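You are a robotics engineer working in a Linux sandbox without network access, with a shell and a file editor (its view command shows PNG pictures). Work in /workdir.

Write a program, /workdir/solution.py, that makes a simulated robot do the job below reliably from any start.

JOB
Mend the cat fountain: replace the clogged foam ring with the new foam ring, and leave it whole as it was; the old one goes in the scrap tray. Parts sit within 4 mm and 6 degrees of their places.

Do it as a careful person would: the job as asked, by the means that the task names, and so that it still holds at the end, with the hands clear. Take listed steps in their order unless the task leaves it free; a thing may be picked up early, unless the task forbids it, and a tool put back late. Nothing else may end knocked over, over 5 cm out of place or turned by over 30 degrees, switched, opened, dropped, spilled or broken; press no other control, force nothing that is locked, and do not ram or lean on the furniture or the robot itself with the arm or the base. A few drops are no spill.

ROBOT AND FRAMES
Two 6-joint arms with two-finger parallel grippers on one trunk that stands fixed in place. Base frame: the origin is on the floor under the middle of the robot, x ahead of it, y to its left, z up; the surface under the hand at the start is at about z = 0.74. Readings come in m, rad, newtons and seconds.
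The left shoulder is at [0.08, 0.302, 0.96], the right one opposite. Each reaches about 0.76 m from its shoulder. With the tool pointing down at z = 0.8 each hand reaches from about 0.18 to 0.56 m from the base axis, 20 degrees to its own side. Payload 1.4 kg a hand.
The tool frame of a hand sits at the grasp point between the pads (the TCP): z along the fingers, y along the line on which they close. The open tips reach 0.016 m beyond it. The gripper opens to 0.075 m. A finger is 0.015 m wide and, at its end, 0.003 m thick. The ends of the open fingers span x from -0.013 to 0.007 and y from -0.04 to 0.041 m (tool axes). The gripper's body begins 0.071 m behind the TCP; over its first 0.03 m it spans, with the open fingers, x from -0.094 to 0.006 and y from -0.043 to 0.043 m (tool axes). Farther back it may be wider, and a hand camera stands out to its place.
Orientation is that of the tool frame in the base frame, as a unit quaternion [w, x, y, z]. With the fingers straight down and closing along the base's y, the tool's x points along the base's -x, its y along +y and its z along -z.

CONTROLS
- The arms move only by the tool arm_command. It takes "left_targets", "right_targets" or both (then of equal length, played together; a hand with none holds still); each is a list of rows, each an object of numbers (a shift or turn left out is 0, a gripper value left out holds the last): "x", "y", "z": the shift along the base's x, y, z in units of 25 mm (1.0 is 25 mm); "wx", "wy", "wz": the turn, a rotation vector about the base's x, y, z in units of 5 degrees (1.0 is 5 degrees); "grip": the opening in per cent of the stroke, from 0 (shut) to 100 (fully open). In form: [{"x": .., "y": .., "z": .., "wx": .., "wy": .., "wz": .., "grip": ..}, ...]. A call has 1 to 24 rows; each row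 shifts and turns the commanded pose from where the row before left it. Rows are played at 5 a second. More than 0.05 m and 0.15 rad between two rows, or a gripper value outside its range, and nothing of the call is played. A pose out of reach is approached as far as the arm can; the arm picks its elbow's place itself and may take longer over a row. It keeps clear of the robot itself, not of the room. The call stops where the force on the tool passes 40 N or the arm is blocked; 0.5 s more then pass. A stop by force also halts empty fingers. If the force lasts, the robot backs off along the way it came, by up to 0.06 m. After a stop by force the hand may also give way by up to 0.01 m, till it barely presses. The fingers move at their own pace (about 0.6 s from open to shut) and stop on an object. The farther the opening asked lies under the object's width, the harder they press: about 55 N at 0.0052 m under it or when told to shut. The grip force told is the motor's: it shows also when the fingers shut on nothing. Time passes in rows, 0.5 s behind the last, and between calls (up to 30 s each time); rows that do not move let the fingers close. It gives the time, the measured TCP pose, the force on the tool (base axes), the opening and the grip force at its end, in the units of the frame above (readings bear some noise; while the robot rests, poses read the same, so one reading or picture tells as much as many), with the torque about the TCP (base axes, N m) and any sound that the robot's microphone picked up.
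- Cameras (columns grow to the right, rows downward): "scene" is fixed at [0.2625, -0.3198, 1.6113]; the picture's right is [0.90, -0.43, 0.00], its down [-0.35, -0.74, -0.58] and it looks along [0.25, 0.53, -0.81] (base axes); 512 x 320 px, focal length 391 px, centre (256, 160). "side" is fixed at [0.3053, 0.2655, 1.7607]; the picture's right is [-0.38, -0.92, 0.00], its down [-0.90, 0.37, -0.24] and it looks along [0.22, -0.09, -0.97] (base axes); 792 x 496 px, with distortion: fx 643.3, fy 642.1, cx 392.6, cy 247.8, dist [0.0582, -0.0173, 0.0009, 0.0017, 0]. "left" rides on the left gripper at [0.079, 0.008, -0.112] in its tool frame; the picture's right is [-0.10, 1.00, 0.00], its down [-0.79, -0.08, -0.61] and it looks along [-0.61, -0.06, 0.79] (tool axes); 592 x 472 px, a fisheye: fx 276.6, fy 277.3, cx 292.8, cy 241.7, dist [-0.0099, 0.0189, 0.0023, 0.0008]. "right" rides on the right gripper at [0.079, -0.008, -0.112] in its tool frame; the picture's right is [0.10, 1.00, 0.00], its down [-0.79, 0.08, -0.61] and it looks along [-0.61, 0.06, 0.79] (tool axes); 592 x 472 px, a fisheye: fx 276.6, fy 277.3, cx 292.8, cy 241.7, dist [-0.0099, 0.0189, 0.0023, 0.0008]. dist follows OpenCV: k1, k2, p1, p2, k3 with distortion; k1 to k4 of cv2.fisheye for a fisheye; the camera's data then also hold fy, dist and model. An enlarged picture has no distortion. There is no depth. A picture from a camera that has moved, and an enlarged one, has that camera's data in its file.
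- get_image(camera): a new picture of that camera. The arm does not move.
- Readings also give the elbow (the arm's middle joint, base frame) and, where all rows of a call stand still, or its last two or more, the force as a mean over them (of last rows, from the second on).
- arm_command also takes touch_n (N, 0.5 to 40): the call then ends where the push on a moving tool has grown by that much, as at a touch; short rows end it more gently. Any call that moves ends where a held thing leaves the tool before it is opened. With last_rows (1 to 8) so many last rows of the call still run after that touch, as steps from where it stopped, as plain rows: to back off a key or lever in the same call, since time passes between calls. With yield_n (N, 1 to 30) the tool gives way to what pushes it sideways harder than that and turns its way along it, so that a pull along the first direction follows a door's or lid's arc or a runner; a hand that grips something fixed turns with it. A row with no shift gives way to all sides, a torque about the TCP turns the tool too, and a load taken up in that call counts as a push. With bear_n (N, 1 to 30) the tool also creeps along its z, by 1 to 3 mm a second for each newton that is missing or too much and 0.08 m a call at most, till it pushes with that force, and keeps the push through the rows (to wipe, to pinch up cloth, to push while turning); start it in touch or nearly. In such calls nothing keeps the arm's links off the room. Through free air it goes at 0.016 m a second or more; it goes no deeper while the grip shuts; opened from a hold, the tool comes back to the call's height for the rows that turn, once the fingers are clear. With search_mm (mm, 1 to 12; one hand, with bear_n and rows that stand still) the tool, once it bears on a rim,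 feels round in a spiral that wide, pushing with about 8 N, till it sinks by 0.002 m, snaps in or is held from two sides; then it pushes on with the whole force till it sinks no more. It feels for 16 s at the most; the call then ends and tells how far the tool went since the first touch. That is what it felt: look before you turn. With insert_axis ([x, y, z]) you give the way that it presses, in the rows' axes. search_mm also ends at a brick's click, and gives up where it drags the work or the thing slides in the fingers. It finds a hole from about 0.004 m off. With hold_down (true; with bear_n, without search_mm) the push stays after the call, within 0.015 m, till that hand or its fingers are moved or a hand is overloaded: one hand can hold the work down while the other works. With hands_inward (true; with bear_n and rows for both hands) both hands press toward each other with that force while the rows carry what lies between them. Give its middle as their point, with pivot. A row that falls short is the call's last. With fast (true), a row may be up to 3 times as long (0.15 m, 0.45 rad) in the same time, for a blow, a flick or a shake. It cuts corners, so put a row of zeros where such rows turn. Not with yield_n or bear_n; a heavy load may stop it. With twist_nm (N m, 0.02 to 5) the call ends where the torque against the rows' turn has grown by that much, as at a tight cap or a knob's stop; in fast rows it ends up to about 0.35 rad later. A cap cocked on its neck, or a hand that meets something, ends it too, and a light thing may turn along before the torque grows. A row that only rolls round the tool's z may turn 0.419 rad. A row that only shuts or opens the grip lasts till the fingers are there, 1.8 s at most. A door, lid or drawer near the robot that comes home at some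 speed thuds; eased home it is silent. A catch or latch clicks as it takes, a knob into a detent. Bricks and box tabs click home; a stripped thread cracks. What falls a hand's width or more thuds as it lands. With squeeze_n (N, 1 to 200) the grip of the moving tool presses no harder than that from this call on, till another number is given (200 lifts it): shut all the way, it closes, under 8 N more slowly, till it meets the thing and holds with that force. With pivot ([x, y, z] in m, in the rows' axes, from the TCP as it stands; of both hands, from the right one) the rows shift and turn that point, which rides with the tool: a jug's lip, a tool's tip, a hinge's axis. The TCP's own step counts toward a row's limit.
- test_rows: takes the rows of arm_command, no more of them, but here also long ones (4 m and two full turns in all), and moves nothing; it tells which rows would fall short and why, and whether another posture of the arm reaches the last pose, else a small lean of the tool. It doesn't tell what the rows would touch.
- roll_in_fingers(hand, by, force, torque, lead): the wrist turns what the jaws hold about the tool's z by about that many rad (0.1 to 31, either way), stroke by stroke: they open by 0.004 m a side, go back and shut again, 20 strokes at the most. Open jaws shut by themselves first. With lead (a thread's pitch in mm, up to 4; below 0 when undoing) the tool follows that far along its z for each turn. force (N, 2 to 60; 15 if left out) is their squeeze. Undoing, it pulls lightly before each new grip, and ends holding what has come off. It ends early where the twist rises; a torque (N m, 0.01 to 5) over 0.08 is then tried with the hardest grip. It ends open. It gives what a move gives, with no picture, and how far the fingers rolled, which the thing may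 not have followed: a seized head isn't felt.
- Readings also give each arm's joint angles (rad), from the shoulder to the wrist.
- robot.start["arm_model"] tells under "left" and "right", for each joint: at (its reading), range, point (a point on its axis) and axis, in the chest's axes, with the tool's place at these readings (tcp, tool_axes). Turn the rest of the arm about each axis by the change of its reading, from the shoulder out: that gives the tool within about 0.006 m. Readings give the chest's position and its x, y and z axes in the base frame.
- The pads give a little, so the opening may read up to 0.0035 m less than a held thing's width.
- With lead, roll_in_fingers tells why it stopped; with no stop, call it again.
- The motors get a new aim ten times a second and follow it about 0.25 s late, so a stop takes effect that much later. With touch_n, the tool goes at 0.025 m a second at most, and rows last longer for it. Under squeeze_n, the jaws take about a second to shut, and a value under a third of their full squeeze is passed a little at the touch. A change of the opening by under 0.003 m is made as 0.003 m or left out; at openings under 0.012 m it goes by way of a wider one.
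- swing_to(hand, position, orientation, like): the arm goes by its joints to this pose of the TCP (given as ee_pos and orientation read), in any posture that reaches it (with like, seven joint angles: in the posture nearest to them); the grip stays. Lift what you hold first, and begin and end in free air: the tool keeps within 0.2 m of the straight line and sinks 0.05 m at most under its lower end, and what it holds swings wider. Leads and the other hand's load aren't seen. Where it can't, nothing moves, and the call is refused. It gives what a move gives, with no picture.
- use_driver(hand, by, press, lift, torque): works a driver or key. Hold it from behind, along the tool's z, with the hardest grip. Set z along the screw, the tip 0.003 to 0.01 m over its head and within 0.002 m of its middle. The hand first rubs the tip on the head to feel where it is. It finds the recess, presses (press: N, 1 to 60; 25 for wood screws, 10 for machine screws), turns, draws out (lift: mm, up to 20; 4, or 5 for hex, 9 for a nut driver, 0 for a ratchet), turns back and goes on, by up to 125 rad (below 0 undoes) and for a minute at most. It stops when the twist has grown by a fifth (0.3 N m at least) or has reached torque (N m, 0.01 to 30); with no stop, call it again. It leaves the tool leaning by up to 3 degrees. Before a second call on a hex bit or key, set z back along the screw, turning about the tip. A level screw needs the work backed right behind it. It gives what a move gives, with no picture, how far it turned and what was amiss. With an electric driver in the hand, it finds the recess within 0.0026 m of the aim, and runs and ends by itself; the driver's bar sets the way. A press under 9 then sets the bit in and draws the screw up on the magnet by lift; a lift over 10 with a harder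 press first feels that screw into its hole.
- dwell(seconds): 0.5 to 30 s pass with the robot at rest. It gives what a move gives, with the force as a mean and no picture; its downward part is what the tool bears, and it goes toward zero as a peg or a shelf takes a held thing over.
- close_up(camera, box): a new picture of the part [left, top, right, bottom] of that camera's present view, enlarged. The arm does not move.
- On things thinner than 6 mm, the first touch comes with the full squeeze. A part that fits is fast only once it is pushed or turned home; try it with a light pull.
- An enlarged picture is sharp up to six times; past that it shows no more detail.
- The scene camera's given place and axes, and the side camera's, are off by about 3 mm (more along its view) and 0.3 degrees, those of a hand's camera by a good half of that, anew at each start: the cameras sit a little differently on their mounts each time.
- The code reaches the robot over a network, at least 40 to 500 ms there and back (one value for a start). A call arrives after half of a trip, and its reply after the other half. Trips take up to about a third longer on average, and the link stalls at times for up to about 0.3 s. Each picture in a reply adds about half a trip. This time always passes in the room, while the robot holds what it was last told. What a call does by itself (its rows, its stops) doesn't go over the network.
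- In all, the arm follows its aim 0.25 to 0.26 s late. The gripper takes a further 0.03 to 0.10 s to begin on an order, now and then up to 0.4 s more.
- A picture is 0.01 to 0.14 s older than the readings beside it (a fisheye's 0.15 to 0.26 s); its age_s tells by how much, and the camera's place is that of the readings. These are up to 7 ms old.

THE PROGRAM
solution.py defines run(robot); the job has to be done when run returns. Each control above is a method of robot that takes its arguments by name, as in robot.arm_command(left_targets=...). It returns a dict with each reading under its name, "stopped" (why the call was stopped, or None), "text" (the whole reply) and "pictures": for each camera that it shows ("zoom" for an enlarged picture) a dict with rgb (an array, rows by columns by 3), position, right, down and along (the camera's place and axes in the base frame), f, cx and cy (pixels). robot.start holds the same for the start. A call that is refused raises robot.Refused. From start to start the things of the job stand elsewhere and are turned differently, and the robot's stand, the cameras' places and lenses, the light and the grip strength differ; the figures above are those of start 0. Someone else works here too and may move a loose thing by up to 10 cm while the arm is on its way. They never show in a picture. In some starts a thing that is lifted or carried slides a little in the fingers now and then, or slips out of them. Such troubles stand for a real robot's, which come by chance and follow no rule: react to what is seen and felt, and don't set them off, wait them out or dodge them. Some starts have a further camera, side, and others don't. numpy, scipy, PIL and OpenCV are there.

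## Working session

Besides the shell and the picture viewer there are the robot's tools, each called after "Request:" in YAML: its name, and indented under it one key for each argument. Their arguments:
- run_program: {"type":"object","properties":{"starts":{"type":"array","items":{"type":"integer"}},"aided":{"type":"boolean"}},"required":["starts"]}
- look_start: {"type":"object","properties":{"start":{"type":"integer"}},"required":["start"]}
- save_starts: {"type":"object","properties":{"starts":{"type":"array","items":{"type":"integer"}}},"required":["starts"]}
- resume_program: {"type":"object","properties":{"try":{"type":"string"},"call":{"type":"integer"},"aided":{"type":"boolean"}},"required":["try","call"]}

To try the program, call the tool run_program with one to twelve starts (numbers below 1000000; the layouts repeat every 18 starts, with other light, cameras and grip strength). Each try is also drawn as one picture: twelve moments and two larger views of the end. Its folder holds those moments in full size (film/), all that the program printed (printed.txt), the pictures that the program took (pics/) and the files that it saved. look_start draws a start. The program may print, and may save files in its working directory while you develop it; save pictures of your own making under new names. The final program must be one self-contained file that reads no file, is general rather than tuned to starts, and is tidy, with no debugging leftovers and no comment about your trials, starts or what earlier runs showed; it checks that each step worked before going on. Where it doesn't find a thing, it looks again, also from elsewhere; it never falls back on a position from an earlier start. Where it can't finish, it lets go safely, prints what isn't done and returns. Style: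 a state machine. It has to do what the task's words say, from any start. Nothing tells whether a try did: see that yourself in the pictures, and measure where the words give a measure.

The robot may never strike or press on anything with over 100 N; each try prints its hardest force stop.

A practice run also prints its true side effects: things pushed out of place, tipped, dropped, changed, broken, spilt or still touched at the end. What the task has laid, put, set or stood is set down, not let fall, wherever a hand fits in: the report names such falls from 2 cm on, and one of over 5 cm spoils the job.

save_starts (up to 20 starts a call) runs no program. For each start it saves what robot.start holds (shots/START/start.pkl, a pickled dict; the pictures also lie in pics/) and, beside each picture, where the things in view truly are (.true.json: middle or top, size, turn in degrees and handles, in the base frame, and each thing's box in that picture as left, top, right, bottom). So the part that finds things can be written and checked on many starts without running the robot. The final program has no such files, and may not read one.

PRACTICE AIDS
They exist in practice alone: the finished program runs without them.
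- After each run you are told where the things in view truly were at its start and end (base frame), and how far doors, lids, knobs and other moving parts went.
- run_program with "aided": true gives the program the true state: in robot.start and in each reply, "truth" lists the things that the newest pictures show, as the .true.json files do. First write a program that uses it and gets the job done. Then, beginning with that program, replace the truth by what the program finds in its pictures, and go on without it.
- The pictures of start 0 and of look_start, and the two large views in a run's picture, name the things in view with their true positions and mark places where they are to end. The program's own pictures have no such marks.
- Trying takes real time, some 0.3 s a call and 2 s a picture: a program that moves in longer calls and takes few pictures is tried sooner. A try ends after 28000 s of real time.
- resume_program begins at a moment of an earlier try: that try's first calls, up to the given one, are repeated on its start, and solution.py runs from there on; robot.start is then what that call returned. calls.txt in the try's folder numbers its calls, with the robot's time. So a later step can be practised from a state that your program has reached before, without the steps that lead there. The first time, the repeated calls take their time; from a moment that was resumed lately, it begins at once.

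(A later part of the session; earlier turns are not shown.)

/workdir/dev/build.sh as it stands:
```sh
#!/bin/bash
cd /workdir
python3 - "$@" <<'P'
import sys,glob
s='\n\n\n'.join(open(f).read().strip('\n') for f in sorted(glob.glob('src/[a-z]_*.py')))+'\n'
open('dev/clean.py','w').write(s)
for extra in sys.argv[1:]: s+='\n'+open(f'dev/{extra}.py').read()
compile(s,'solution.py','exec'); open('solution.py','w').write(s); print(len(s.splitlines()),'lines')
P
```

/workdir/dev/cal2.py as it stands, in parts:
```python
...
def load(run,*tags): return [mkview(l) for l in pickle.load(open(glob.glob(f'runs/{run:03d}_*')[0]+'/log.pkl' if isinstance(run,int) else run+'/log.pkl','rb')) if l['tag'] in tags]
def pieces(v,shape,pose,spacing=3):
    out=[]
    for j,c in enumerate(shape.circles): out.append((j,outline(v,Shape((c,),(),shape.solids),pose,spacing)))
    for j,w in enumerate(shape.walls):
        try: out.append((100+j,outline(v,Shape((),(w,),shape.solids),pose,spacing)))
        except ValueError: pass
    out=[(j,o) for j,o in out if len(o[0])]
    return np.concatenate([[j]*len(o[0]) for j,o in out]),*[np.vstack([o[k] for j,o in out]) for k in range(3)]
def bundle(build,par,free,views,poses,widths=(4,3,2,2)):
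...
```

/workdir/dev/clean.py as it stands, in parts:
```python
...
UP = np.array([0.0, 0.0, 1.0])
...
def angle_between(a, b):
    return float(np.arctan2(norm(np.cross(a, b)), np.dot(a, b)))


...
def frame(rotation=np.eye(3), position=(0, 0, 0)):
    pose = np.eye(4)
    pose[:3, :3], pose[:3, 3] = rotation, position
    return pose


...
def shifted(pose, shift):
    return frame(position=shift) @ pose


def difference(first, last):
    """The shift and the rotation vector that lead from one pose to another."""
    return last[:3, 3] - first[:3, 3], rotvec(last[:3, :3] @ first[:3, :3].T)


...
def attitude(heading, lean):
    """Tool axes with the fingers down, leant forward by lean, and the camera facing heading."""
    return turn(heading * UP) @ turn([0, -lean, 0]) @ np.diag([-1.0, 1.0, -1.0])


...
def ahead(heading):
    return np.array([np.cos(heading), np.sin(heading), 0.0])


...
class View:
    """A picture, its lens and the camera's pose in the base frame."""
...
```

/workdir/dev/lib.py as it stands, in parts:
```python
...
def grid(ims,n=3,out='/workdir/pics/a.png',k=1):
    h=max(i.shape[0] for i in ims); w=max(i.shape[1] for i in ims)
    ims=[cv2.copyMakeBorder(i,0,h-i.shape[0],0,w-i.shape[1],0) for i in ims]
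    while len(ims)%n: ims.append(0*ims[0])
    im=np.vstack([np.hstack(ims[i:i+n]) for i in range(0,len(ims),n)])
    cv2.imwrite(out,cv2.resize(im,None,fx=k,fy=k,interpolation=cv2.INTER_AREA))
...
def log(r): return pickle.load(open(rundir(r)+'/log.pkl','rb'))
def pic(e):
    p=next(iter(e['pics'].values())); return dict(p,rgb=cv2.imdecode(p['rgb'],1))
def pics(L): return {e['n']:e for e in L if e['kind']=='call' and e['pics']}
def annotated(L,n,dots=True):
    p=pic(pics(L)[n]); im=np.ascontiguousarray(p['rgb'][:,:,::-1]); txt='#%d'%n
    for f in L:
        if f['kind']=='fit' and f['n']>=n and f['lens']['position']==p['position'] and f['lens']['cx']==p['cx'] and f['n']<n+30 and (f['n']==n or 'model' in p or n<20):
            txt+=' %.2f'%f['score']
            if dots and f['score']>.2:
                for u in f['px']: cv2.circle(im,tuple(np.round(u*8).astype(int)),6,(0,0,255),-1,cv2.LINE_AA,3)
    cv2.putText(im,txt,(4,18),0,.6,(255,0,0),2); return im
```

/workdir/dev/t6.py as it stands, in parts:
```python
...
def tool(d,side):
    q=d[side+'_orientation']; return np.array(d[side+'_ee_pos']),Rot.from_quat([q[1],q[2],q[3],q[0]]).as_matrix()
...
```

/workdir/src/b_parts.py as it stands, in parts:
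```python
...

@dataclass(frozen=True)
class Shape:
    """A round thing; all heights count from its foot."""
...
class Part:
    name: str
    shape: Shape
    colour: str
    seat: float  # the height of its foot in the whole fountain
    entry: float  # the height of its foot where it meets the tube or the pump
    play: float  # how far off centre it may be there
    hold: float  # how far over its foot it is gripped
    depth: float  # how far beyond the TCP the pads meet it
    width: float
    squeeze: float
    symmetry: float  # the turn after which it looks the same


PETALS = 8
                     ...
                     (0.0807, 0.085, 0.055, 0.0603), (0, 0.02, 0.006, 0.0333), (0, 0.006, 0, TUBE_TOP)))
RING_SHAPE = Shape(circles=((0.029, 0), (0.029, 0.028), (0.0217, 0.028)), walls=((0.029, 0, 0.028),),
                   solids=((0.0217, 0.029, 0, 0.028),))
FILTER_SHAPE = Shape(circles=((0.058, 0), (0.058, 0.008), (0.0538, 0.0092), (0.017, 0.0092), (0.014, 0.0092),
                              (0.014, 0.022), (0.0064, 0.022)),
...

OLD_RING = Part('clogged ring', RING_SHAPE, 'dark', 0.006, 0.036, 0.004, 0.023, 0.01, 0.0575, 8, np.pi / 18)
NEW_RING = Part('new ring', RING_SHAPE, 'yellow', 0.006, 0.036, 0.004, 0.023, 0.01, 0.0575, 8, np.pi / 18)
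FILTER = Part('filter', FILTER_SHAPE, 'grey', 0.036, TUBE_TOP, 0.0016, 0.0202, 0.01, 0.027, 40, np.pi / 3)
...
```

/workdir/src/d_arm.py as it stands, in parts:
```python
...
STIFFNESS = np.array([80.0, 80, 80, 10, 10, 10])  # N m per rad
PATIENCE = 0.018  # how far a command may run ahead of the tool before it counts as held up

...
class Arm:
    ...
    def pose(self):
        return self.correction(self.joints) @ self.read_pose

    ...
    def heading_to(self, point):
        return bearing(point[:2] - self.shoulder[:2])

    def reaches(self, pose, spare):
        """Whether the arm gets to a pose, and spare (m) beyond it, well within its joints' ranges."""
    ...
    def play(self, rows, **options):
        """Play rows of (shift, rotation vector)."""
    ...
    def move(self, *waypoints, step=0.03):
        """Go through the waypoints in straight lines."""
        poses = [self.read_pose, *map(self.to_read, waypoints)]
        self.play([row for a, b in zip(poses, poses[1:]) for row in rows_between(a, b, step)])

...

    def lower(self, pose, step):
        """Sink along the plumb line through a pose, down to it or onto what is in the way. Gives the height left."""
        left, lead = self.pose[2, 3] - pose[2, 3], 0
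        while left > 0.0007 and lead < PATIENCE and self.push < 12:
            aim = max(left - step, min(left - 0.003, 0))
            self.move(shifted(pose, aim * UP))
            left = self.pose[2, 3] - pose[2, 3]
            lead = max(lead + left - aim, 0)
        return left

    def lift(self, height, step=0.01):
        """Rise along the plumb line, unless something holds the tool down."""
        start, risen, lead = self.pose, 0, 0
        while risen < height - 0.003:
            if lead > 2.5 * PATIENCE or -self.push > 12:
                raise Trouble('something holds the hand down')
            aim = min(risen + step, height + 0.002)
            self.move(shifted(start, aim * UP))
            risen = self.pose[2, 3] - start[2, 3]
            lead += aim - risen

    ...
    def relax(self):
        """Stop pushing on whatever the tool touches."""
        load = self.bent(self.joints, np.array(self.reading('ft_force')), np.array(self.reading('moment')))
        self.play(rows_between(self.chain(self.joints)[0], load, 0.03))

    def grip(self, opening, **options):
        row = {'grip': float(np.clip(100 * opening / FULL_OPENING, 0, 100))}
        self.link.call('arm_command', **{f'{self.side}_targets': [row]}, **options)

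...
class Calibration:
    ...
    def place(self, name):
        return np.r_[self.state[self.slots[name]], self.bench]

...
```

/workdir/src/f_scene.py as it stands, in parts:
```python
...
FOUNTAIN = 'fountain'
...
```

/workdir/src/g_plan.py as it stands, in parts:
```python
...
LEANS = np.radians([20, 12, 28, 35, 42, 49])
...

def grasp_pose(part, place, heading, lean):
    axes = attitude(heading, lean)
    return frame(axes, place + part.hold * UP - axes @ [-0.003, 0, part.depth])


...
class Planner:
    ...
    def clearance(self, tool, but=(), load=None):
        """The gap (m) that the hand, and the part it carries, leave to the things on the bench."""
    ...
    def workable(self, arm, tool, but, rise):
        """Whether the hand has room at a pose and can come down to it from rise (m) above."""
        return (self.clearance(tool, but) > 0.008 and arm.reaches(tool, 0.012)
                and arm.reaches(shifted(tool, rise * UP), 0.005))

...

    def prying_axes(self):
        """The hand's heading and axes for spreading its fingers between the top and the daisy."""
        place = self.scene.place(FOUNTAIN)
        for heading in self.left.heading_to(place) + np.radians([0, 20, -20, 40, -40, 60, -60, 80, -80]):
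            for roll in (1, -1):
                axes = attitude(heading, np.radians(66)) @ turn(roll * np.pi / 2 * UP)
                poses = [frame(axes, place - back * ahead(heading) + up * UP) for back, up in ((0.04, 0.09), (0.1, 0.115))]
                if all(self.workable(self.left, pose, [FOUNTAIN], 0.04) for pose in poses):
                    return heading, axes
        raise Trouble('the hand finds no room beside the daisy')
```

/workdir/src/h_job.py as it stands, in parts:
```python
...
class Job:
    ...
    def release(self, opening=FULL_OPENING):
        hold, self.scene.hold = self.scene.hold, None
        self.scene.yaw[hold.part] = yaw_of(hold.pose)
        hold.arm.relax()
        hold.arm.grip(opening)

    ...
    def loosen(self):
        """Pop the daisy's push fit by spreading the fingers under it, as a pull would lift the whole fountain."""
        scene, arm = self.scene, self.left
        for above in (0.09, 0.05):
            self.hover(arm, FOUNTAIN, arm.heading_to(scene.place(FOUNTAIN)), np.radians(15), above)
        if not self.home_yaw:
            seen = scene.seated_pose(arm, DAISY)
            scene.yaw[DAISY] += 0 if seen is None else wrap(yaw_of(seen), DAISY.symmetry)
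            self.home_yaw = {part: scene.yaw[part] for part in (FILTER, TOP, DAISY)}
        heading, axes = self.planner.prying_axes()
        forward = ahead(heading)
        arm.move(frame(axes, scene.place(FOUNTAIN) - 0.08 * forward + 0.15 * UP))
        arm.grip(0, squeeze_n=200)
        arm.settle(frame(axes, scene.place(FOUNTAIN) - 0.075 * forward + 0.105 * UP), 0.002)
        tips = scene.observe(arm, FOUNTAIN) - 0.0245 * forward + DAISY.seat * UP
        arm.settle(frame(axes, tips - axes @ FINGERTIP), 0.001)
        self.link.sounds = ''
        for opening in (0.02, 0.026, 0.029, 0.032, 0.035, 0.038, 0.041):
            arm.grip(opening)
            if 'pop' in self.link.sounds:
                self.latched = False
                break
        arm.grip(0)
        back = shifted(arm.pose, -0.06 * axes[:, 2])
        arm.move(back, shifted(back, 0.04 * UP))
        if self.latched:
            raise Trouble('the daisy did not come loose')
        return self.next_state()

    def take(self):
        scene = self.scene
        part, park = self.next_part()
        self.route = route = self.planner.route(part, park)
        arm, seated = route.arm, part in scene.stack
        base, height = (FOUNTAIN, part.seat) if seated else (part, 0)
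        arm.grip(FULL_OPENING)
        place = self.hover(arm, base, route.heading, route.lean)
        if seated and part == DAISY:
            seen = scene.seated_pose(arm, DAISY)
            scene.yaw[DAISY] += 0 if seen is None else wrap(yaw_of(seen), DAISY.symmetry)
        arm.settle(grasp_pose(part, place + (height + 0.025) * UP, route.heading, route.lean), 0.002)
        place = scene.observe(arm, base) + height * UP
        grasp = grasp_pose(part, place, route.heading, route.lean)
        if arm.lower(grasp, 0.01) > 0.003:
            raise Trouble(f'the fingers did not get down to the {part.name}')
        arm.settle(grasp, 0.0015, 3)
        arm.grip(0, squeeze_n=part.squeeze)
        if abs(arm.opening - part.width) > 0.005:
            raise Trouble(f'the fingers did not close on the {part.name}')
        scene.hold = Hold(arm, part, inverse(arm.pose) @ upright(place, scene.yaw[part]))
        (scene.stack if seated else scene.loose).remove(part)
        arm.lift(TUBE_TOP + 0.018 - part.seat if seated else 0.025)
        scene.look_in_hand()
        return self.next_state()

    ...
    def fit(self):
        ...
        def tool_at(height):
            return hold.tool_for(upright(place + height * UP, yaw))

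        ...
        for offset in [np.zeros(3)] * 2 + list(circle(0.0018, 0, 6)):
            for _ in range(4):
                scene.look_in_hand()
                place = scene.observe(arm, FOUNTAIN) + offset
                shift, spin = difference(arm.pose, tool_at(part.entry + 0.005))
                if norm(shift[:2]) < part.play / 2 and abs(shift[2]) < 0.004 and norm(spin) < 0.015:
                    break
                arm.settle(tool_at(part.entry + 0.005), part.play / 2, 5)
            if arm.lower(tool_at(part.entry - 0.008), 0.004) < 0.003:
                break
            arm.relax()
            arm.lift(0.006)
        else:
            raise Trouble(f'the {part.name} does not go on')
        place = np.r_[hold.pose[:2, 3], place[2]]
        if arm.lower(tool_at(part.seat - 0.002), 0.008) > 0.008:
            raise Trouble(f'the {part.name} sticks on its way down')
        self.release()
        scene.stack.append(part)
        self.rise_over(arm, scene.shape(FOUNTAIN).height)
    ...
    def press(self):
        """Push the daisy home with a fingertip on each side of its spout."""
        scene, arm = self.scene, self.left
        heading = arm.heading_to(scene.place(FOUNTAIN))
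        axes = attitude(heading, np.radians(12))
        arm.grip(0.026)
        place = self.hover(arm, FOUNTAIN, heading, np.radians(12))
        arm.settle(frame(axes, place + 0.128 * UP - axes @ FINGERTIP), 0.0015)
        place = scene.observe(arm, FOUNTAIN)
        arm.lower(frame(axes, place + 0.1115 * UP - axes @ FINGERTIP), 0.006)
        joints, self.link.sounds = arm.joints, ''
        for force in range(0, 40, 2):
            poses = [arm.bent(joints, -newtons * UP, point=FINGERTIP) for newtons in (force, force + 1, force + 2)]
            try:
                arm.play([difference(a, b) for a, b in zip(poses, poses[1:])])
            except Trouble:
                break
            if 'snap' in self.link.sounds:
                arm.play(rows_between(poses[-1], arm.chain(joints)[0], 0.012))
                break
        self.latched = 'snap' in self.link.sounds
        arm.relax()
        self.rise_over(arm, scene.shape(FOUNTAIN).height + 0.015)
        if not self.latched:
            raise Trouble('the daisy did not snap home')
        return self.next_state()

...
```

View /workdir/runs/015_start0/film.png

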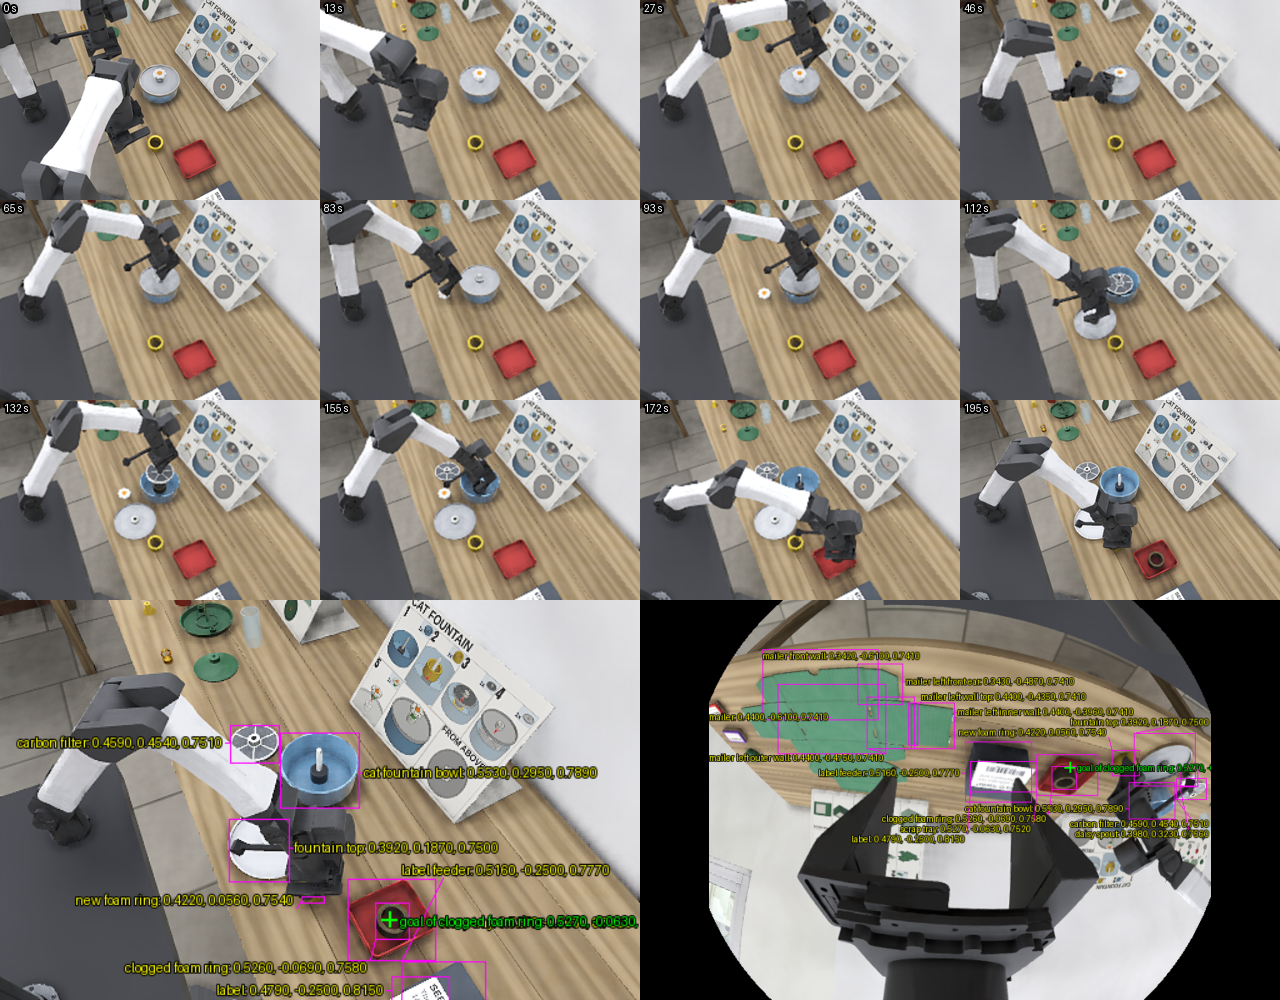

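```bash
cd /workdir && cat >> dev/lib.py <<'E'
def trace(L,a,b,side='left'):
    for e in L:
        if not a<=e['n']<=b: continue
        if e['kind']=='call' and f'{side}_ft_force' in e['r']:
            r=e['r']; rows=e['args'].get(f'{side}_targets',[]); d=25*np.array([[w.get(k,0) for k in 'xyz'] for w in rows]).sum(0) if rows else np.zeros(3)
            print(e['n'],'cmd',d.round(1),'at',(1e3*(e['pose'][side][:3,3]-[0,0,.74])).round(1),'F',r[f'{side}_ft_force'],'o',r[f'{side}_opening'],r[f'{side}_gripper_force'],*['grip %.0f'%w['grip'] for w in rows if 'grip' in w],r['stopped'] or '')
        if e['kind']=='fit': print(e['n'],'  fit r%.3f'%max(s[1] for s in e['shape']['solids']),round(e['score'],2),e['points'],(1e3*(e['pose'][:3,3]-[0,0,.74])).round(1),'tilt',np.degrees(e['pose'][:2,2]).round(1),'moved',(1e3*(e['pose']-e['expected'])[:3,3]).round(1))
        if e['kind']=='note': print(e['n'],e['text'])
E
python3 - <<'E'
exec(open('/workdir/dev/lib.py').read())
L=log(15); trace(L,150,192)
print([(e['n'],round(e['score'],2)) for e in L if e['kind']=='fit' and e['n']>15])
P=pics(L); print(list(P))
grid([annotated(L,n) for n in list(P)[-12:]],4,k=.65)
E
```

```text
150 cmd [2.1 0.5 2.7] at [538.5 294.8  36. ] F [-2.1, -0.9, 0.2] o 0.075 0.1 
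151 cmd [1.6 0.2 2.2] at [541.3 294.1  37.2] F [1.1, 0.9, -0.7] o 0.075 0.0 
152 cmd [0 0 0] at [541.3 294.3  37.1] F [-0.4, 0.5, 0.0] o 0.0559 6.5 grip 0 
153 cmd [-0. -0. 10.] at [540.4 295.5  38.8] F [0.2, -0.1, -2.4] o 0.0559 6.9 
154 cmd [ 0.9 -1.2 10. ] at [540.6 294.6  48.7] F [-0.3, 0.0, -2.8] o 0.0559 7.1 
155 cmd [ 0.7 -0.3 10. ] at [541.3 294.6  59.3] F [1.7, 0.4, -2.5] o 0.0559 6.4 
156 cmd [-0.1 -0.3 10. ] at [538.9 294.5  68.7] F [-0.9, 1.6, -1.6] o 0.0559 6.9 
157 cmd [ 2.3 -0.2 10. ] at [541.2 294.5  78. ] F [0.1, 1.0, -1.4] o 0.0559 6.7 
158 cmd [ 0.  -0.2 10. ] at [543.3 294.3  89.8] F [-0.1, -0.4, -1.0] o 0.0559 6.8 
159 cmd [-2. -0. 10.] at [539.3 294.2  97.7] F [1.6, 1.4, -2.3] o 0.0559 6.9 
160 cmd [ 2.   0.1 10. ] at [541.9 293.6 108.2] F [0.0, -0.2, -2.1] o 0.0559 6.4 
161 cmd [-0.6  0.7 10. ] at [541.5 293.9 118.2] F [2.9, -1.0, -2.0] o 0.0559 6.5 
162 cmd [-0.2  0.4 10. ] at [542.1 294.  128.5] F [0.2, -0.9, -1.5] o 0.0559 7.3 
163 cmd [-0.8  0.3 10. ] at [541.7 294.  139. ] F [-1.0, 0.4, -0.8] o 0.0559 6.9 
164 cmd [-0.4  0.3 10. ] at [541.5 294.  148.5] F [-1.4, 0.1, -0.9] o 0.0559 6.1 
165   fit r0.029 0.63 473 [548.9 294.1 119.1] tilt [-0.1  0. ] moved [ 1.3 -0.5  0.1]
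165 take clogged ring #140-165 t168 cpu1.3 left h-0 l28 
165 STATE scrap clogged ring
166 cmd [ -32.7 -357.3  -74.4] at [517.2 -61.6  91.8] F [3.6, -2.2, 1.4] o 0.0559 6.9 
167   fit r0.029 0.67 481 [523.3 -66.2  62. ] tilt [-1.1  0.9] moved [-0.4  0.2 -0.6]
168 cmd [ -5.2   0.7 -38. ] at [513.1 -58.7  53.3] F [-0.7, 1.2, 1.8] o 0.0559 6.6 
169 cmd [-1.2 -2.1  0.5] at [511.5 -60.6  52.1] F [0.3, -0.1, 0.3] o 0.0559 6.7 
170 cmd [ 0.4 -0.2 -6. ] at [512.4 -61.7  47.5] F [5.0, -3.9, 0.3] o 0.0559 6.4 
171 cmd [-0.4  0.9 -6. ] at [509.9 -60.5  39.5] F [-6.9, 5.5, 1.3] o 0.0559 6.9 
172 cmd [ 2.1 -0.2 -6. ] at [511.6 -61.7  38. ] F [-1.8, 0.3, 1.8] o 0.0559 7.1 
173 cmd [ 0.4  0.9 -6. ] at [513.1 -63.1  36.9] F [-4.5, 4.2, 2.7] o 0.0559 6.8 
174 cmd [-1.   2.3 -6. ] at [516.7 -64.6  36.2] F [1.5, -0.6, 3.9] o 0.0559 7.3 
175 cmd [-4.6  3.8 -6.1] at [516.8 -64.8  35.8] F [-1.8, 1.5, 4.2] o 0.0559 7.7 
176 cmd [ 1.8 -0.9 14.9] at [517.  -64.7  36.8] F [4.6, -4.0, 2.4] o 0.0559 7.0 
177 cmd [0 0 0] at [509.8 -59.   31. ] F [-3.7, 4.2, 1.8] o 0.067 0.1 grip 89 
178 cmd [-0.  0. 20.] at [501.7 -51.9  31.7] F [2.5, -2.4, -0.7] o 0.067 0.0 
179 cmd [ 8.1 -7.1 20.2] at [512.2 -60.4  55.2] F [7.5, -6.6, -1.5] o 0.067 0.0 
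180 cmd [-2.4  1.4 19.9] at [509.8 -58.7  73.2] F [1.8, -2.1, -1.6] o 0.067 0.1 
180 scrap clogged ring #165-180 t183 cpu0.4 
180 STATE take new ring
181 cmd [0 0 0] at [509.8 -58.9  73.1] F [1.4, -1.7, -1.0] o 0.075 0.0 grip 100 
182 cmd [-93.3 115.5  -4.9] at [415.1  53.2  74.9] F [2.2, -1.6, -0.1] o 0.075 0.0 
183   fit r0.029 0.71 503 [417.6  56.7   3.8] tilt [0.4 0.7] moved [ 2.1 -0.2  2.2]
184 cmd [ -2.6   7.  -14.8] at [414.   58.8  64.8] F [1.0, -1.3, 0.7] o 0.075 0.0 
185 cmd [-1.6  1.3 -5. ] at [414.2  60.3  63.2] F [-4.2, 2.3, 0.0] o 0.075 0.1 
186   fit r0.029 0.71 533 [415.7  57.4   2.5] tilt [0.7 0.5] moved [-1.   0.6  1. ]
187 cmd [ -3.5   0.6 -10. ] at [411.8  61.7  54.7] F [-0.6, 0.1, 1.8] o 0.075 0.0 
188 cmd [ -1.1  -0.8 -10. ] at [411.1  60.8  43.8] F [0.8, 0.8, 0.9] o 0.075 0.1 
189 cmd [-0.4  0.1 -9.8] at [410.1  62.5  35.1] F [0.6, 0.1, 1.2] o 0.075 0.0 
190 cmd [ 0.6 -1.5 -3. ] at [408.5  62.5  30.3] F [-0.3, 0.4, 0.9] o 0.075 0.0 
191 cmd [ 2.2 -1.5  3.8] at [410.6  61.7  32.2] F [-1.2, 0.2, -0.3] o 0.075 0.0 
192 cmd [0 0 0] at [410.2  60.7  32.3] F [-1.8, 1.9, 0.8] o 0.0515 11.8 grip 0 
192   TROUBLE #192 the fingers did not close on the new ring
192 take new ring #180-192 t195 cpu0.8 left h-34 l20 
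192 STATE recover new ring
192 recover new ring #192-192 t195 cpu0.0 
[(17, 0.51), (19, 0.72), (20, 0.72), (20, 0.64), (25, 0.61), (37, 0.67), (38, 0.67), (38, 0.67), (43, 0.67), (54, 0.47), (56, 0.48), (68, 0.5), (71, 0.64), (74, 0.7), (86, 0.69), (88, 0.7), (103, 0.73), (106, 0.77), (110, 0.77), (126, 0.78), (128, 0.78), (140, 0.81), (143, 0.72), (146, 0.71), (165, 0.63), (167, 0.67), (183, 0.71), (186, 0.71)]
[1, 2, 5, 6, 7, 9, 11, 13, 14, 15, 17, 19, 20, 25, 37, 38, 43, 54, 56, 68, 71, 74, 86, 88, 103, 106, 110, 126, 128, 140, 143, 146, 165, 167, 183, 186]Traceback (most recent call last):
  File "<stdin>", line 5, in <module>
  File "<string>", line 20, in annotated
ValueError: The truth value of an array with more than one element is ambiguous. Use a.any() or a.all()
```

View /workdir/pics/a.png

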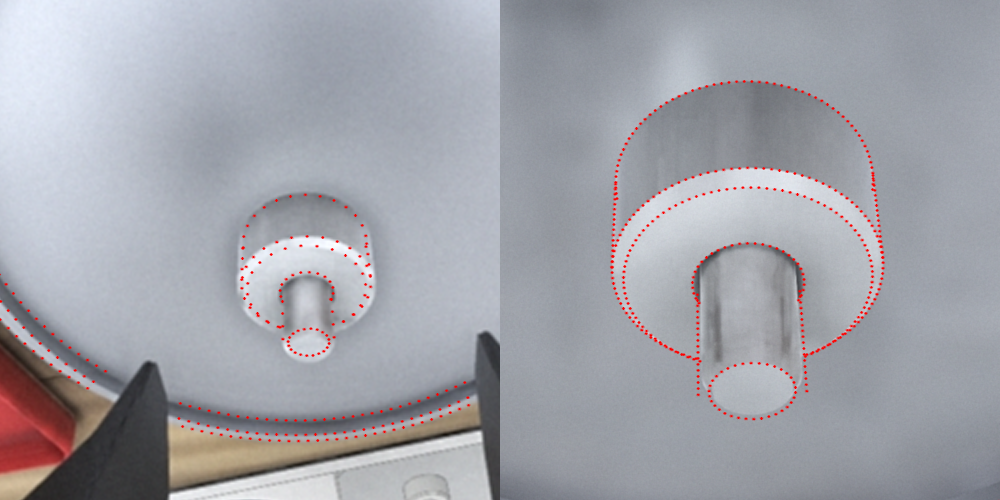

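```bash
cd /workdir && python3 - <<'E'
def sub(p,*pairs):
    p='/workdir/'+p; s=open(p).read()
    for a,b in pairs:
        assert s.count(a)==1,(p,a,s.count(a)); s=s.replace(a,b)
    open(p,'w').write(s)
open('/workdir/dev/edit.py','w').write('''def sub(p,*pairs):
    p='/workdir/'+p; s=open(p).read()
    for a,b in pairs:
        assert s.count(a)==1,(p,a,s.count(a)); s=s.replace(a,b)
    open(p,'w').write(s)
def between(p,a,b,new):
    p='/workdir/'+p; s=open(p).read(); i=s.index(a); j=s.index(b,i) if b else len(s)
    open(p,'w').write(s[:i]+new+s[j:])
''')
exec(open('/workdir/dev/edit.py').read())
between('src/d_arm.py','    def lower(','    def lift(','''    def lower(self, pose, step, patience=0.01):
        """Sink along the plumb line through a pose, down to it or lightly onto what is in the way.

        The tool counts as held up once its command has run patience (m) ahead. Gives the height that is left.
        """
        left, lead, slack = self.pose[2, 3] - pose[2, 3], np.zeros((2, 3)), STICTION
        while left > 0.0007:
            if -lead[0, 2] > patience + slack:
                self.play([-lead / 2] * 2)
                break
            aim = shifted(pose, max(left - step, min(left - 0.003, 0)) * UP)
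            asked = self.pose[2, 3] - aim[2, 3]
            self.move(aim)
            left, behind = self.pose[2, 3] - pose[2, 3], np.array(difference(self.pose, aim))
            lead, slack = (lead + behind, slack) if -behind[0, 2] > 0.4 * asked else (0 * lead, 0)
        return left

''')
sub('src/d_arm.py',('PATIENCE = 0.018  # how far a command may run ahead of the tool before it counts as held up','STICTION = 0.013  # how far a command runs ahead before the tool changes from rising to sinking'),
 ('lead > 2.5 * PATIENCE or','lead > STICTION + 0.03 or'))
sub('src/g_plan.py',('''        return (self.clearance(tool, but) > 0.008 and arm.reaches(tool, 0.012)
                and arm.reaches(shifted(tool, rise * UP), 0.005))''','''        spare = 0.008 if angle_between(tool[:3, 2], -UP) > max(LEANS) - 0.05 else 0.03
        return (self.clearance(tool, but) > 0.008 and arm.reaches(tool, spare)
                and arm.reaches(shifted(tool, rise * UP), spare * 0.7))'''),
 ('''    def prying_axes(self):''','''    def pressing_lean(self):
        """The least lean at which the hand reaches the daisy's top."""
        top = self.scene.place(FOUNTAIN) + 0.14 * UP
        heading = self.left.heading_to(top)
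        return next((lean for lean in sorted(LEANS) if self.left.reaches(frame(attitude(heading, lean), top), 0.012)),
                    max(LEANS))

    def prying_axes(self):'''))
sub('src/h_job.py',('''        hold.arm.relax()
''',''),('''            arm.relax()
            arm.lift(0.006)''','''            arm.lift(0.006)'''),
 ('np.radians(15), above)','np.radians(25), above)'),
 ('''        heading = arm.heading_to(scene.place(FOUNTAIN))
        axes = attitude(heading, np.radians(12))''','''        heading, lean = arm.heading_to(scene.place(FOUNTAIN)), self.planner.pressing_lean()
        axes = attitude(heading, lean)'''),('heading, np.radians(12))','heading, lean)'),
 ('if abs(arm.opening - part.width) > 0.005:','if not -0.008 < arm.opening - part.width < 0.005:'),
 ('tool_at(part.entry - 0.008), 0.004)','tool_at(part.entry - 0.008), 0.004, 0.016)'))
sub('src/b_parts.py',("'yellow', 0.006, 0.036, 0.004, 0.023, 0.01, 0.0575, 8,","'yellow', 0.006, 0.036, 0.004, 0.023, 0.01, 0.056, 4,"))
sub('dev/lib.py',("f['lens']['position']==p['position']","np.allclose(f['lens']['position'],p['position'])"))
E
dev/build.sh probe
```

```text
1509 lines
```

Request:
run_program:
  starts: [0]
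  aided: true

```text
start 0: the program ran to its end; ended at 197 s after 193 calls; force stops 0; side effects: cf foam is still touched; picture: runs/016_start0/film.png
truly, at the start (base frame, m): cat fountain bowl middle [0.553, 0.295, 0.789], turned -77.0 degrees; new foam ring middle [0.422, 0.055, 0.754], turned 4.0 degrees; fountain top middle [0.553, 0.295, 0.812], turned -77.0 degrees; daisy spout middle [0.553, 0.295, 0.839], turned -77.0 degrees; scrap top [0.525, -0.06, 0.744], turned -90.0 degrees; scrap tray middle [0.525, -0.06, 0.752], turned -90.0 degrees; label middle [0.479, -0.25, 0.815], turned -90.0 degrees; label feeder middle [0.516, -0.25, 0.777], turned -90.0 degrees
truly, at the end (base frame, m): cat fountain bowl middle [0.553, 0.294, 0.789], turned -77.0 degrees; new foam ring middle [0.423, 0.055, 0.782], turned 5.0 degrees; carbon filter middle [0.458, 0.454, 0.751], turned -54.0 degrees; fountain top middle [0.398, 0.187, 0.75], turned -86.0 degrees; daisy spout middle [0.391, 0.318, 0.756], turned -66.0 degrees; clogged foam ring middle [0.523, -0.065, 0.758], turned -115.0 degrees; scrap top [0.526, -0.061, 0.744], turned -90.0 degrees; scrap tray middle [0.526, -0.061, 0.752], turned -90.0 degrees; label middle [0.479, -0.25, 0.815], turned -90.0 degrees; mailer left front ear middle [0.343, -0.487, 0.741], turned to -0.0 degrees (shut 90.0, open 0.0); label feeder middle [0.516, -0.25, 0.777], turned -90.0 degrees; mailer left inner wall middle [0.44, -0.396, 0.741], turned to 0.0 degrees (shut 90.0, open 0.0); mailer left wall top middle [0.44, -0.435, 0.741], turned to -0.0 degrees (shut 90.0, open 0.0); mailer left outer wall middle [0.44, -0.475, 0.741], turned to 0.0 degrees (shut 90.0, open 0.0); mailer front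 wall middle [0.342, -0.61, 0.741], turned to 0.0 degrees (shut 90.0, open 0.0); mailer middle [0.44, -0.61, 0.741], turned -90.0 degrees
truly, parts that move: mailer left front ear turns from 90 (shut) to 0 (open) degrees: -0 at the start, -0 to -0 on the way, -0 at the end; mailer left inner wall turns from 90 (shut) to 0 (open) degrees: 0 at the start, 0 to 0 on the way, 0 at the end; mailer left wall top turns from 90 (shut) to 0 (open) degrees: -0 at the start, -0 to -0 on the way, -0 at the end; mailer left outer wall turns from 90 (shut) to 0 (open) degrees: 0 at the start, 0 to 0 on the way, 0 at the end; mailer front wall turns from 90 (shut) to 0 (open) degrees: 0 at the start, 0 to 0 on the way, 0 at the end; mailer left back ear turns from 90 (shut) to 0 (open) degrees: 0 at the start, 0 to 0 on the way, 0 at the end
survey daisy #0-15 t13 cpu13.6 
  #39  heard: pop
loosen daisy #15-41 t55 cpu2.6 
take daisy #41-57 t73 cpu2.3 left h-0 l20 [0.385 0.32 ]
park daisy #57-71 t86 cpu1.0 
take top #71-93 t105 cpu1.3 left h-0 l20 [0.39 0.19]
park top #93-106 t117 cpu0.8 
take filter #106-129 t138 cpu1.2 left h-0 l20 [0.45  0.455]
park filter #129-143 t151 cpu0.7 
take clogged ring #143-166 t171 cpu1.1 left h-0 l28 
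scrap clogged ring #166-178 t184 cpu0.3 
  TROUBLE #193 the new ring is not seen in the hand
take new ring #178-193 t197 cpu0.8 left h-34 l20 
Not done: the new ring is not seen in the hand
recover new ring #193-193 t197 cpu0.0
```

```bash
cd /workdir && python3 - <<'E'
exec(open('/workdir/dev/lib.py').read())
L=log(16); trace(L,166,193); trace(L,26,41)
P=pics(L); print(list(P))
grid([annotated(L,n) for n in list(P)[-12:]],4,k=.65)
E
```

```text
166   fit r0.029 0.62 467 [549.2 294.9 114.9] tilt [0.4 0.1] moved [ 1.3 -0.9  0.5]
166 take clogged ring #143-166 t171 cpu1.1 left h-0 l28 
166 STATE scrap clogged ring
167 cmd [ -32.1 -353.9  -69.8] at [514.7 -55.5  88.1] F [-0.2, 0.7, 1.2] o 0.0558 8.9 
168   fit r0.029 0.67 469 [523.4 -61.8  62.2] tilt [-1.3  0.9] moved [-0.1  0.4  0. ]
169 cmd [ -5.2  -1.1 -38.1] at [510.6 -54.8  49.8] F [0.6, 0.2, 0.1] o 0.0558 9.1 
170 cmd [-1.1 -1.7 -6. ] at [507.2 -56.7  38.6] F [-4.4, 4.1, 0.6] o 0.0558 9.1 
171 cmd [ 2.3  0.2 -5.9] at [509.5 -58.6  36.4] F [1.6, -0.5, 0.5] o 0.0558 9.0 
172 cmd [ 0.   2.1 -6. ] at [511.2 -58.7  34.1] F [2.5, -1.9, 3.1] o 0.0558 9.0 
173 cmd [-1.7  2.2 -6. ] at [512.  -58.3  33.2] F [-5.9, 4.6, 4.4] o 0.0558 9.3 
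174 cmd [ 4.2 -6.1 12.7] at [511.6 -60.6  34.7] F [2.3, -2.2, -0.3] o 0.0559 9.6 
175 cmd [0 0 0] at [512.  -59.9  34.1] F [-0.4, 0.4, -0.2] o 0.067 0.0 grip 89 
176 cmd [-0.  0. 20.] at [505.6 -54.4  33.4] F [-1.5, 0.8, -2.6] o 0.067 0.0 
177 cmd [ 6.4 -5.5 20.1] at [513.5 -61.2  57.7] F [-0.8, -0.7, -1.3] o 0.067 0.1 
178 cmd [-1.4  1.3 17.6] at [514.2 -61.6  76.2] F [0.7, 0.4, -1.1] o 0.067 0.0 
178 scrap clogged ring #166-178 t184 cpu0.3 
178 STATE take new ring
179 cmd [0 0 0] at [514.7 -61.8  77.4] F [3.6, -3.0, -0.8] o 0.075 0.0 grip 100 
180 cmd [-97.3 118.4 -10. ] at [416.7  54.3  74.9] F [1.1, -0.8, -0.5] o 0.075 0.0 
181   fit r0.029 0.71 507 [418.2  56.6   4. ] tilt [0.4 0.6] moved [ 1.5 -0.1  2.7]
182 cmd [ -3.6   5.8 -14.5] at [413.5  58.8  63.7] F [1.1, -1.4, 0.1] o 0.075 0.1 
183   fit r0.029 0.71 534 [418.9  55.9   3.8] tilt [0.2 0.7] moved [ 1.2 -0.7  2.5]
184 cmd [  0.3   0.6 -10. ] at [415.8  57.7  59.6] F [-1.9, 1.5, 1.8] o 0.075 0.0 
185 cmd [ -1.9   1.6 -10. ] at [411.7  61.3  47.5] F [-3.3, 1.9, 1.6] o 0.075 0.1 
186 cmd [ 2.3 -1.9 -9.9] at [414.1  59.3  38. ] F [-1.7, 1.2, 1.1] o 0.075 0.1 
187 cmd [-0.2  0.1 -3. ] at [414.7  59.3  34.5] F [-1.1, -0.3, 1.1] o 0.075 0.1 
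188 cmd [0 0 0] at [415.8  59.3  33.4] F [-2.0, 1.7, 1.3] o 0.0525 9.2 grip 0 
189 cmd [-0.  0. 10.] at [414.   60.9  34.7] F [2.2, -2.4, -1.4] o 0.0478 4.9 
190 cmd [ 1.8 -1.6 10. ] at [413.2  61.   43.2] F [1.9, -1.2, -1.8] o 0.0476 3.8 
191 cmd [ 2.5 -1.7 10. ] at [414.6  59.8  53.1] F [2.2, -0.9, -2.9] o 0.0476 4.6 
192 cmd [ 1.2 -0.4  7.3] at [416.7  58.6  62.1] F [2.5, -1.7, -1.7] o 0.0476 3.9 
193   fit r0.029 0.26 419 [419.1  50.7  26.3] tilt [2.4 1. ] moved [-1.  -4.3 -6. ]
193   TROUBLE #193 the new ring is not seen in the hand
193 take new ring #178-193 t197 cpu0.8 left h-34 l20 
193 STATE recover new ring
193 recover new ring #193-193 t197 cpu0.0 
26   fit r0.086 0.6 532 [551.4 298.1   0.6] tilt [0.3 0.3] moved [4.1 0.1 0.7]
27 cmd [ 38.2   0.5 -16.5] at [510.  299.   90.9] F [-2.3, -0.5, 1.6] o 0.0 42.8 
28 cmd [-0.4 -0.2 -2.9] at [509.2 298.9  85.8] F [-2.8, 0.4, 1.2] o 0.0 42.0 
29 cmd [ 0.4 -0.1  2.2] at [509.9 299.3  85.9] F [-0.5, 0.1, -0.1] o 0.0 42.3 
30 cmd [-0.3 -0.5  2.2] at [509.9 298.7  85.8] F [-0.1, 0.8, -0.5] o 0.0 41.7 
31 cmd [-0.3  0.1  2.3] at [510.1 298.6  85.7] F [2.9, -0.4, -2.7] o 0.0 42.7 
32 cmd [-0.5  0.2  2.3] at [511.  298.7  89.5] F [1.7, -0.6, -2.7] o 0.0 42.1 
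33 cmd [-1.4  0.1 -1.5] at [509.7 299.8  90.7] F [1.6, -0.5, -3.0] o 0.0 42.3 
34 cmd [-0.1 -1.  -2.7] at [509.3 299.2  90.3] F [0.3, 0.1, -1.8] o 0.0 42.2 
35 cmd [0 0 0] at [509.3 298.7  90.2] F [0.6, 0.1, 0.9] o 0.0201 0.1 grip 27 
36 cmd [0 0 0] at [508.5 298.8  88. ] F [0.3, -0.6, 1.0] o 0.026 0.1 grip 35 
37 cmd [0 0 0] at [508.2 299.1  86.9] F [-0.5, 0.0, -0.7] o 0.0291 0.0 grip 39 
38 cmd [0 0 0] at [508.2 299.2  86.9] F [0.0, -0.2, -0.6] o 0.0298 0.1 grip 43 
39 cmd [0 0 0] at [509.1 298.9  89.5] F [0.5, -0.6, -0.3] o 0.0347 0.0 grip 47 
39   #39  heard: pop
40 cmd [0 0 0] at [509.  298.4  89.5] F [-0.2, 0.6, 0.2] o 0.0 42.2 grip 0 
41 cmd [-54.9   0.1  63.9] at [455.5 298.9 152.2] F [2.4, -0.4, -2.5] o 0.0 42.0 
41 loosen daisy #15-41 t55 cpu2.6 
41 STATE take daisy
[1, 2, 5, 6, 7, 9, 11, 13, 14, 15, 17, 18, 20, 21, 26, 44, 45, 47, 57, 59, 71, 74, 79, 93, 95, 106, 109, 112, 129, 131, 143, 146, 149, 166, 168, 181, 183, 193]
```

View /workdir/pics/a.png

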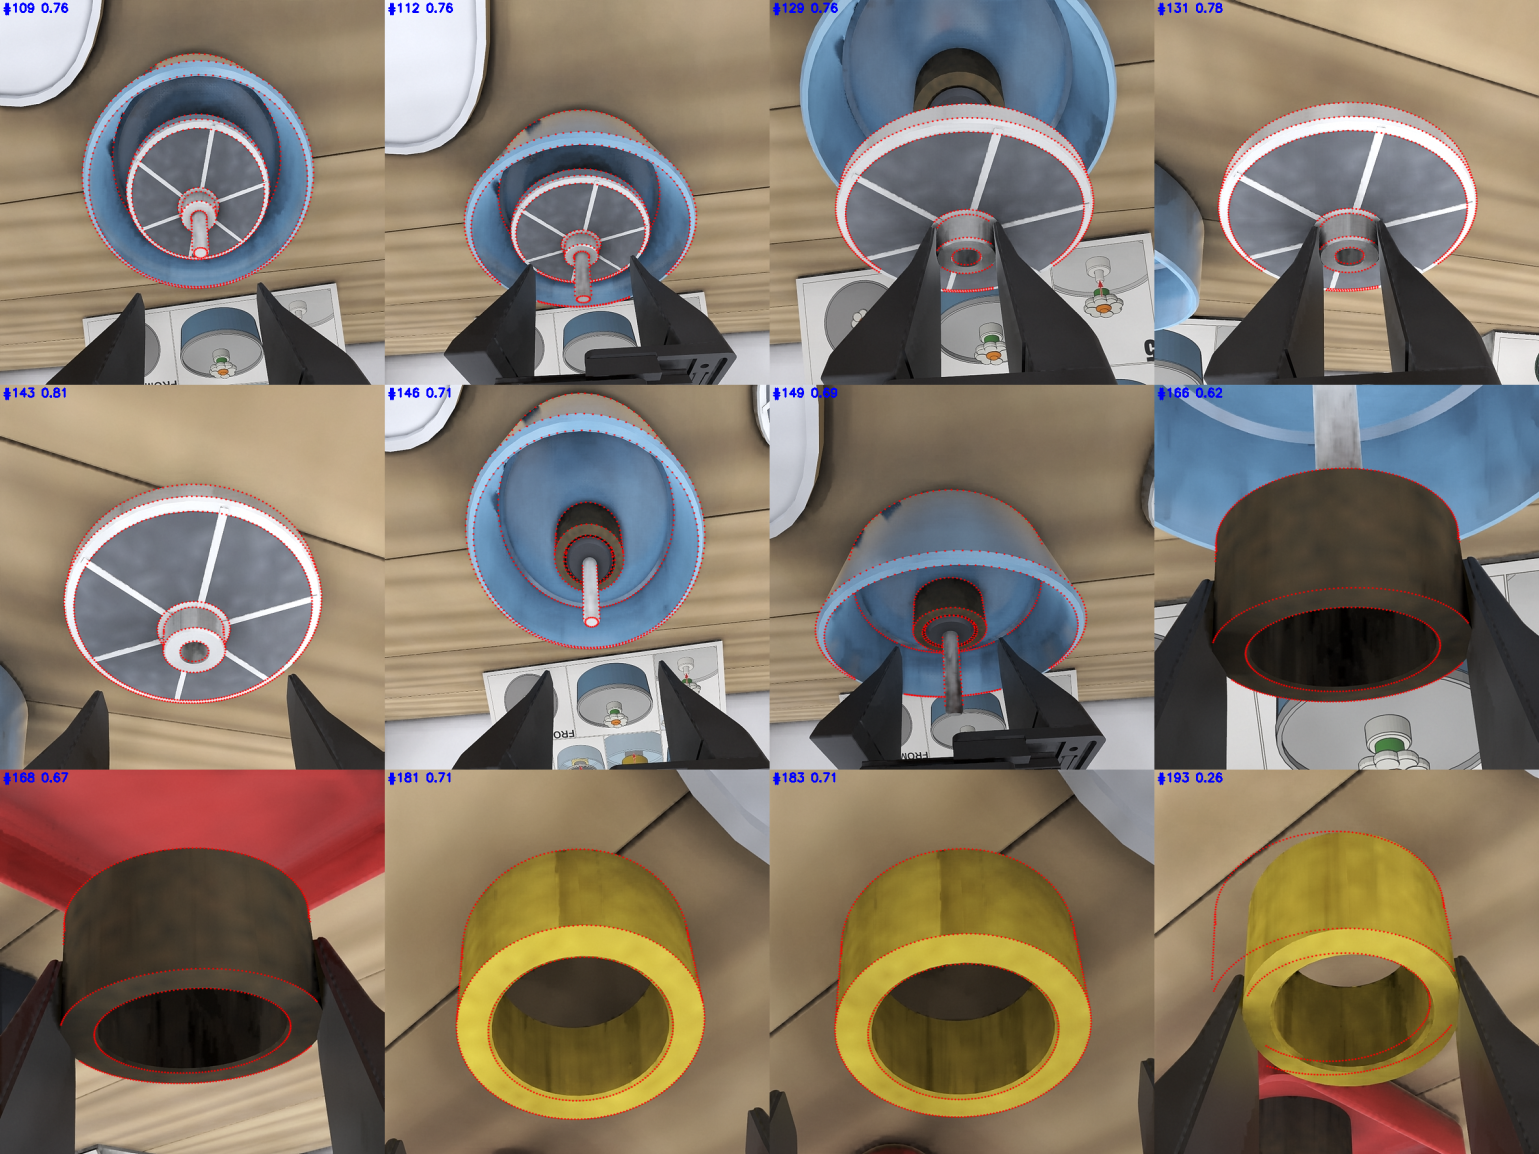

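```bash
cd /workdir && python3 - <<'E'
s=open('/workdir/dev/cal2.py').read()
open('/workdir/dev/lib.py','a').write(s[s.index('def pieces'):]+'''
def views_of(L,ns):
    out=[];poses=[]
    for n in ns:
        f=[f for f in L if f['kind']=='fit' and f['n']==n][-1]; v=View(pic(pics(L)[n])); v.pose=f['cam']; out.append(v); poses.append(f['pose'].copy())
    return out,poses
''')
E
python3 - <<'E'
exec(open('/workdir/dev/lib.py').read())
L=log(16); V,P=views_of(L,[181,183]); V2,P2=views_of(log(15),[183,186])
b=lambda p:Shape(circles=((0.029, 0), (0.029, p['h']), (p['ri'], p['h']),(p['ri'],0)), walls=((0.029, 0, p['h']),),solids=((p['ri'], 0.029, 0, p['h']),))
bundle(b,dict(h=.028,ri=.021),['h','ri'],V+V2,P+P2)
V,P=views_of(L,[166,168]); bundle(b,dict(h=.028,ri=.0215),['h','ri'],V,P)
E
python3 - <<'E'
exec(open('/workdir/dev/edit.py').read())
between('src/b_parts.py','RING_SHAPE =','FILTER_SHAPE =','')
sub('src/b_parts.py',('''@dataclass(frozen=True)
class Part:''','''def ring(bore):
    return Shape(circles=((0.029, 0), (0.029, 0.028), (bore, 0.028)), walls=((0.029, 0, 0.028),),
                 solids=((bore, 0.029, 0, 0.028),))


@dataclass(frozen=True)
class Part:'''),("'clogged ring', RING_SHAPE","'clogged ring', ring(0.0217)"),("'new ring', RING_SHAPE","'new ring', ring(0.021)"),
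 ("0.01, 0.056, 4, np.pi / 18)","0.01, 0.0555, 8, np.pi / 18, soft=True)"),
 ("looks the same\n","looks the same\n    soft: bool = False  # the fingers close to its width only, so that it stays round\n"))
sub('src/h_job.py',("arm.grip(0, squeeze_n=part.squeeze)","arm.grip(part.width if part.soft else 0, squeeze_n=part.squeeze)"),('if not -0.008 < arm.opening - part.width < 0.005:','if abs(arm.opening - part.width) > 0.005:'))
E
dev/build.sh probe
```

```text
{'h': 0.028, 'ri': 0.0214}
0:q0.80/0.00 1:q0.91/-0.03 2:q0.12/-2.25 3:q0.17/1.76 100:q0.81/-0.06
{'h': 0.0281, 'ri': 0.022}
0:q0.90/-0.01 1:q0.62/-0.02 2:q0.65/0.02 100:q0.65/0.09
1513 lines
```

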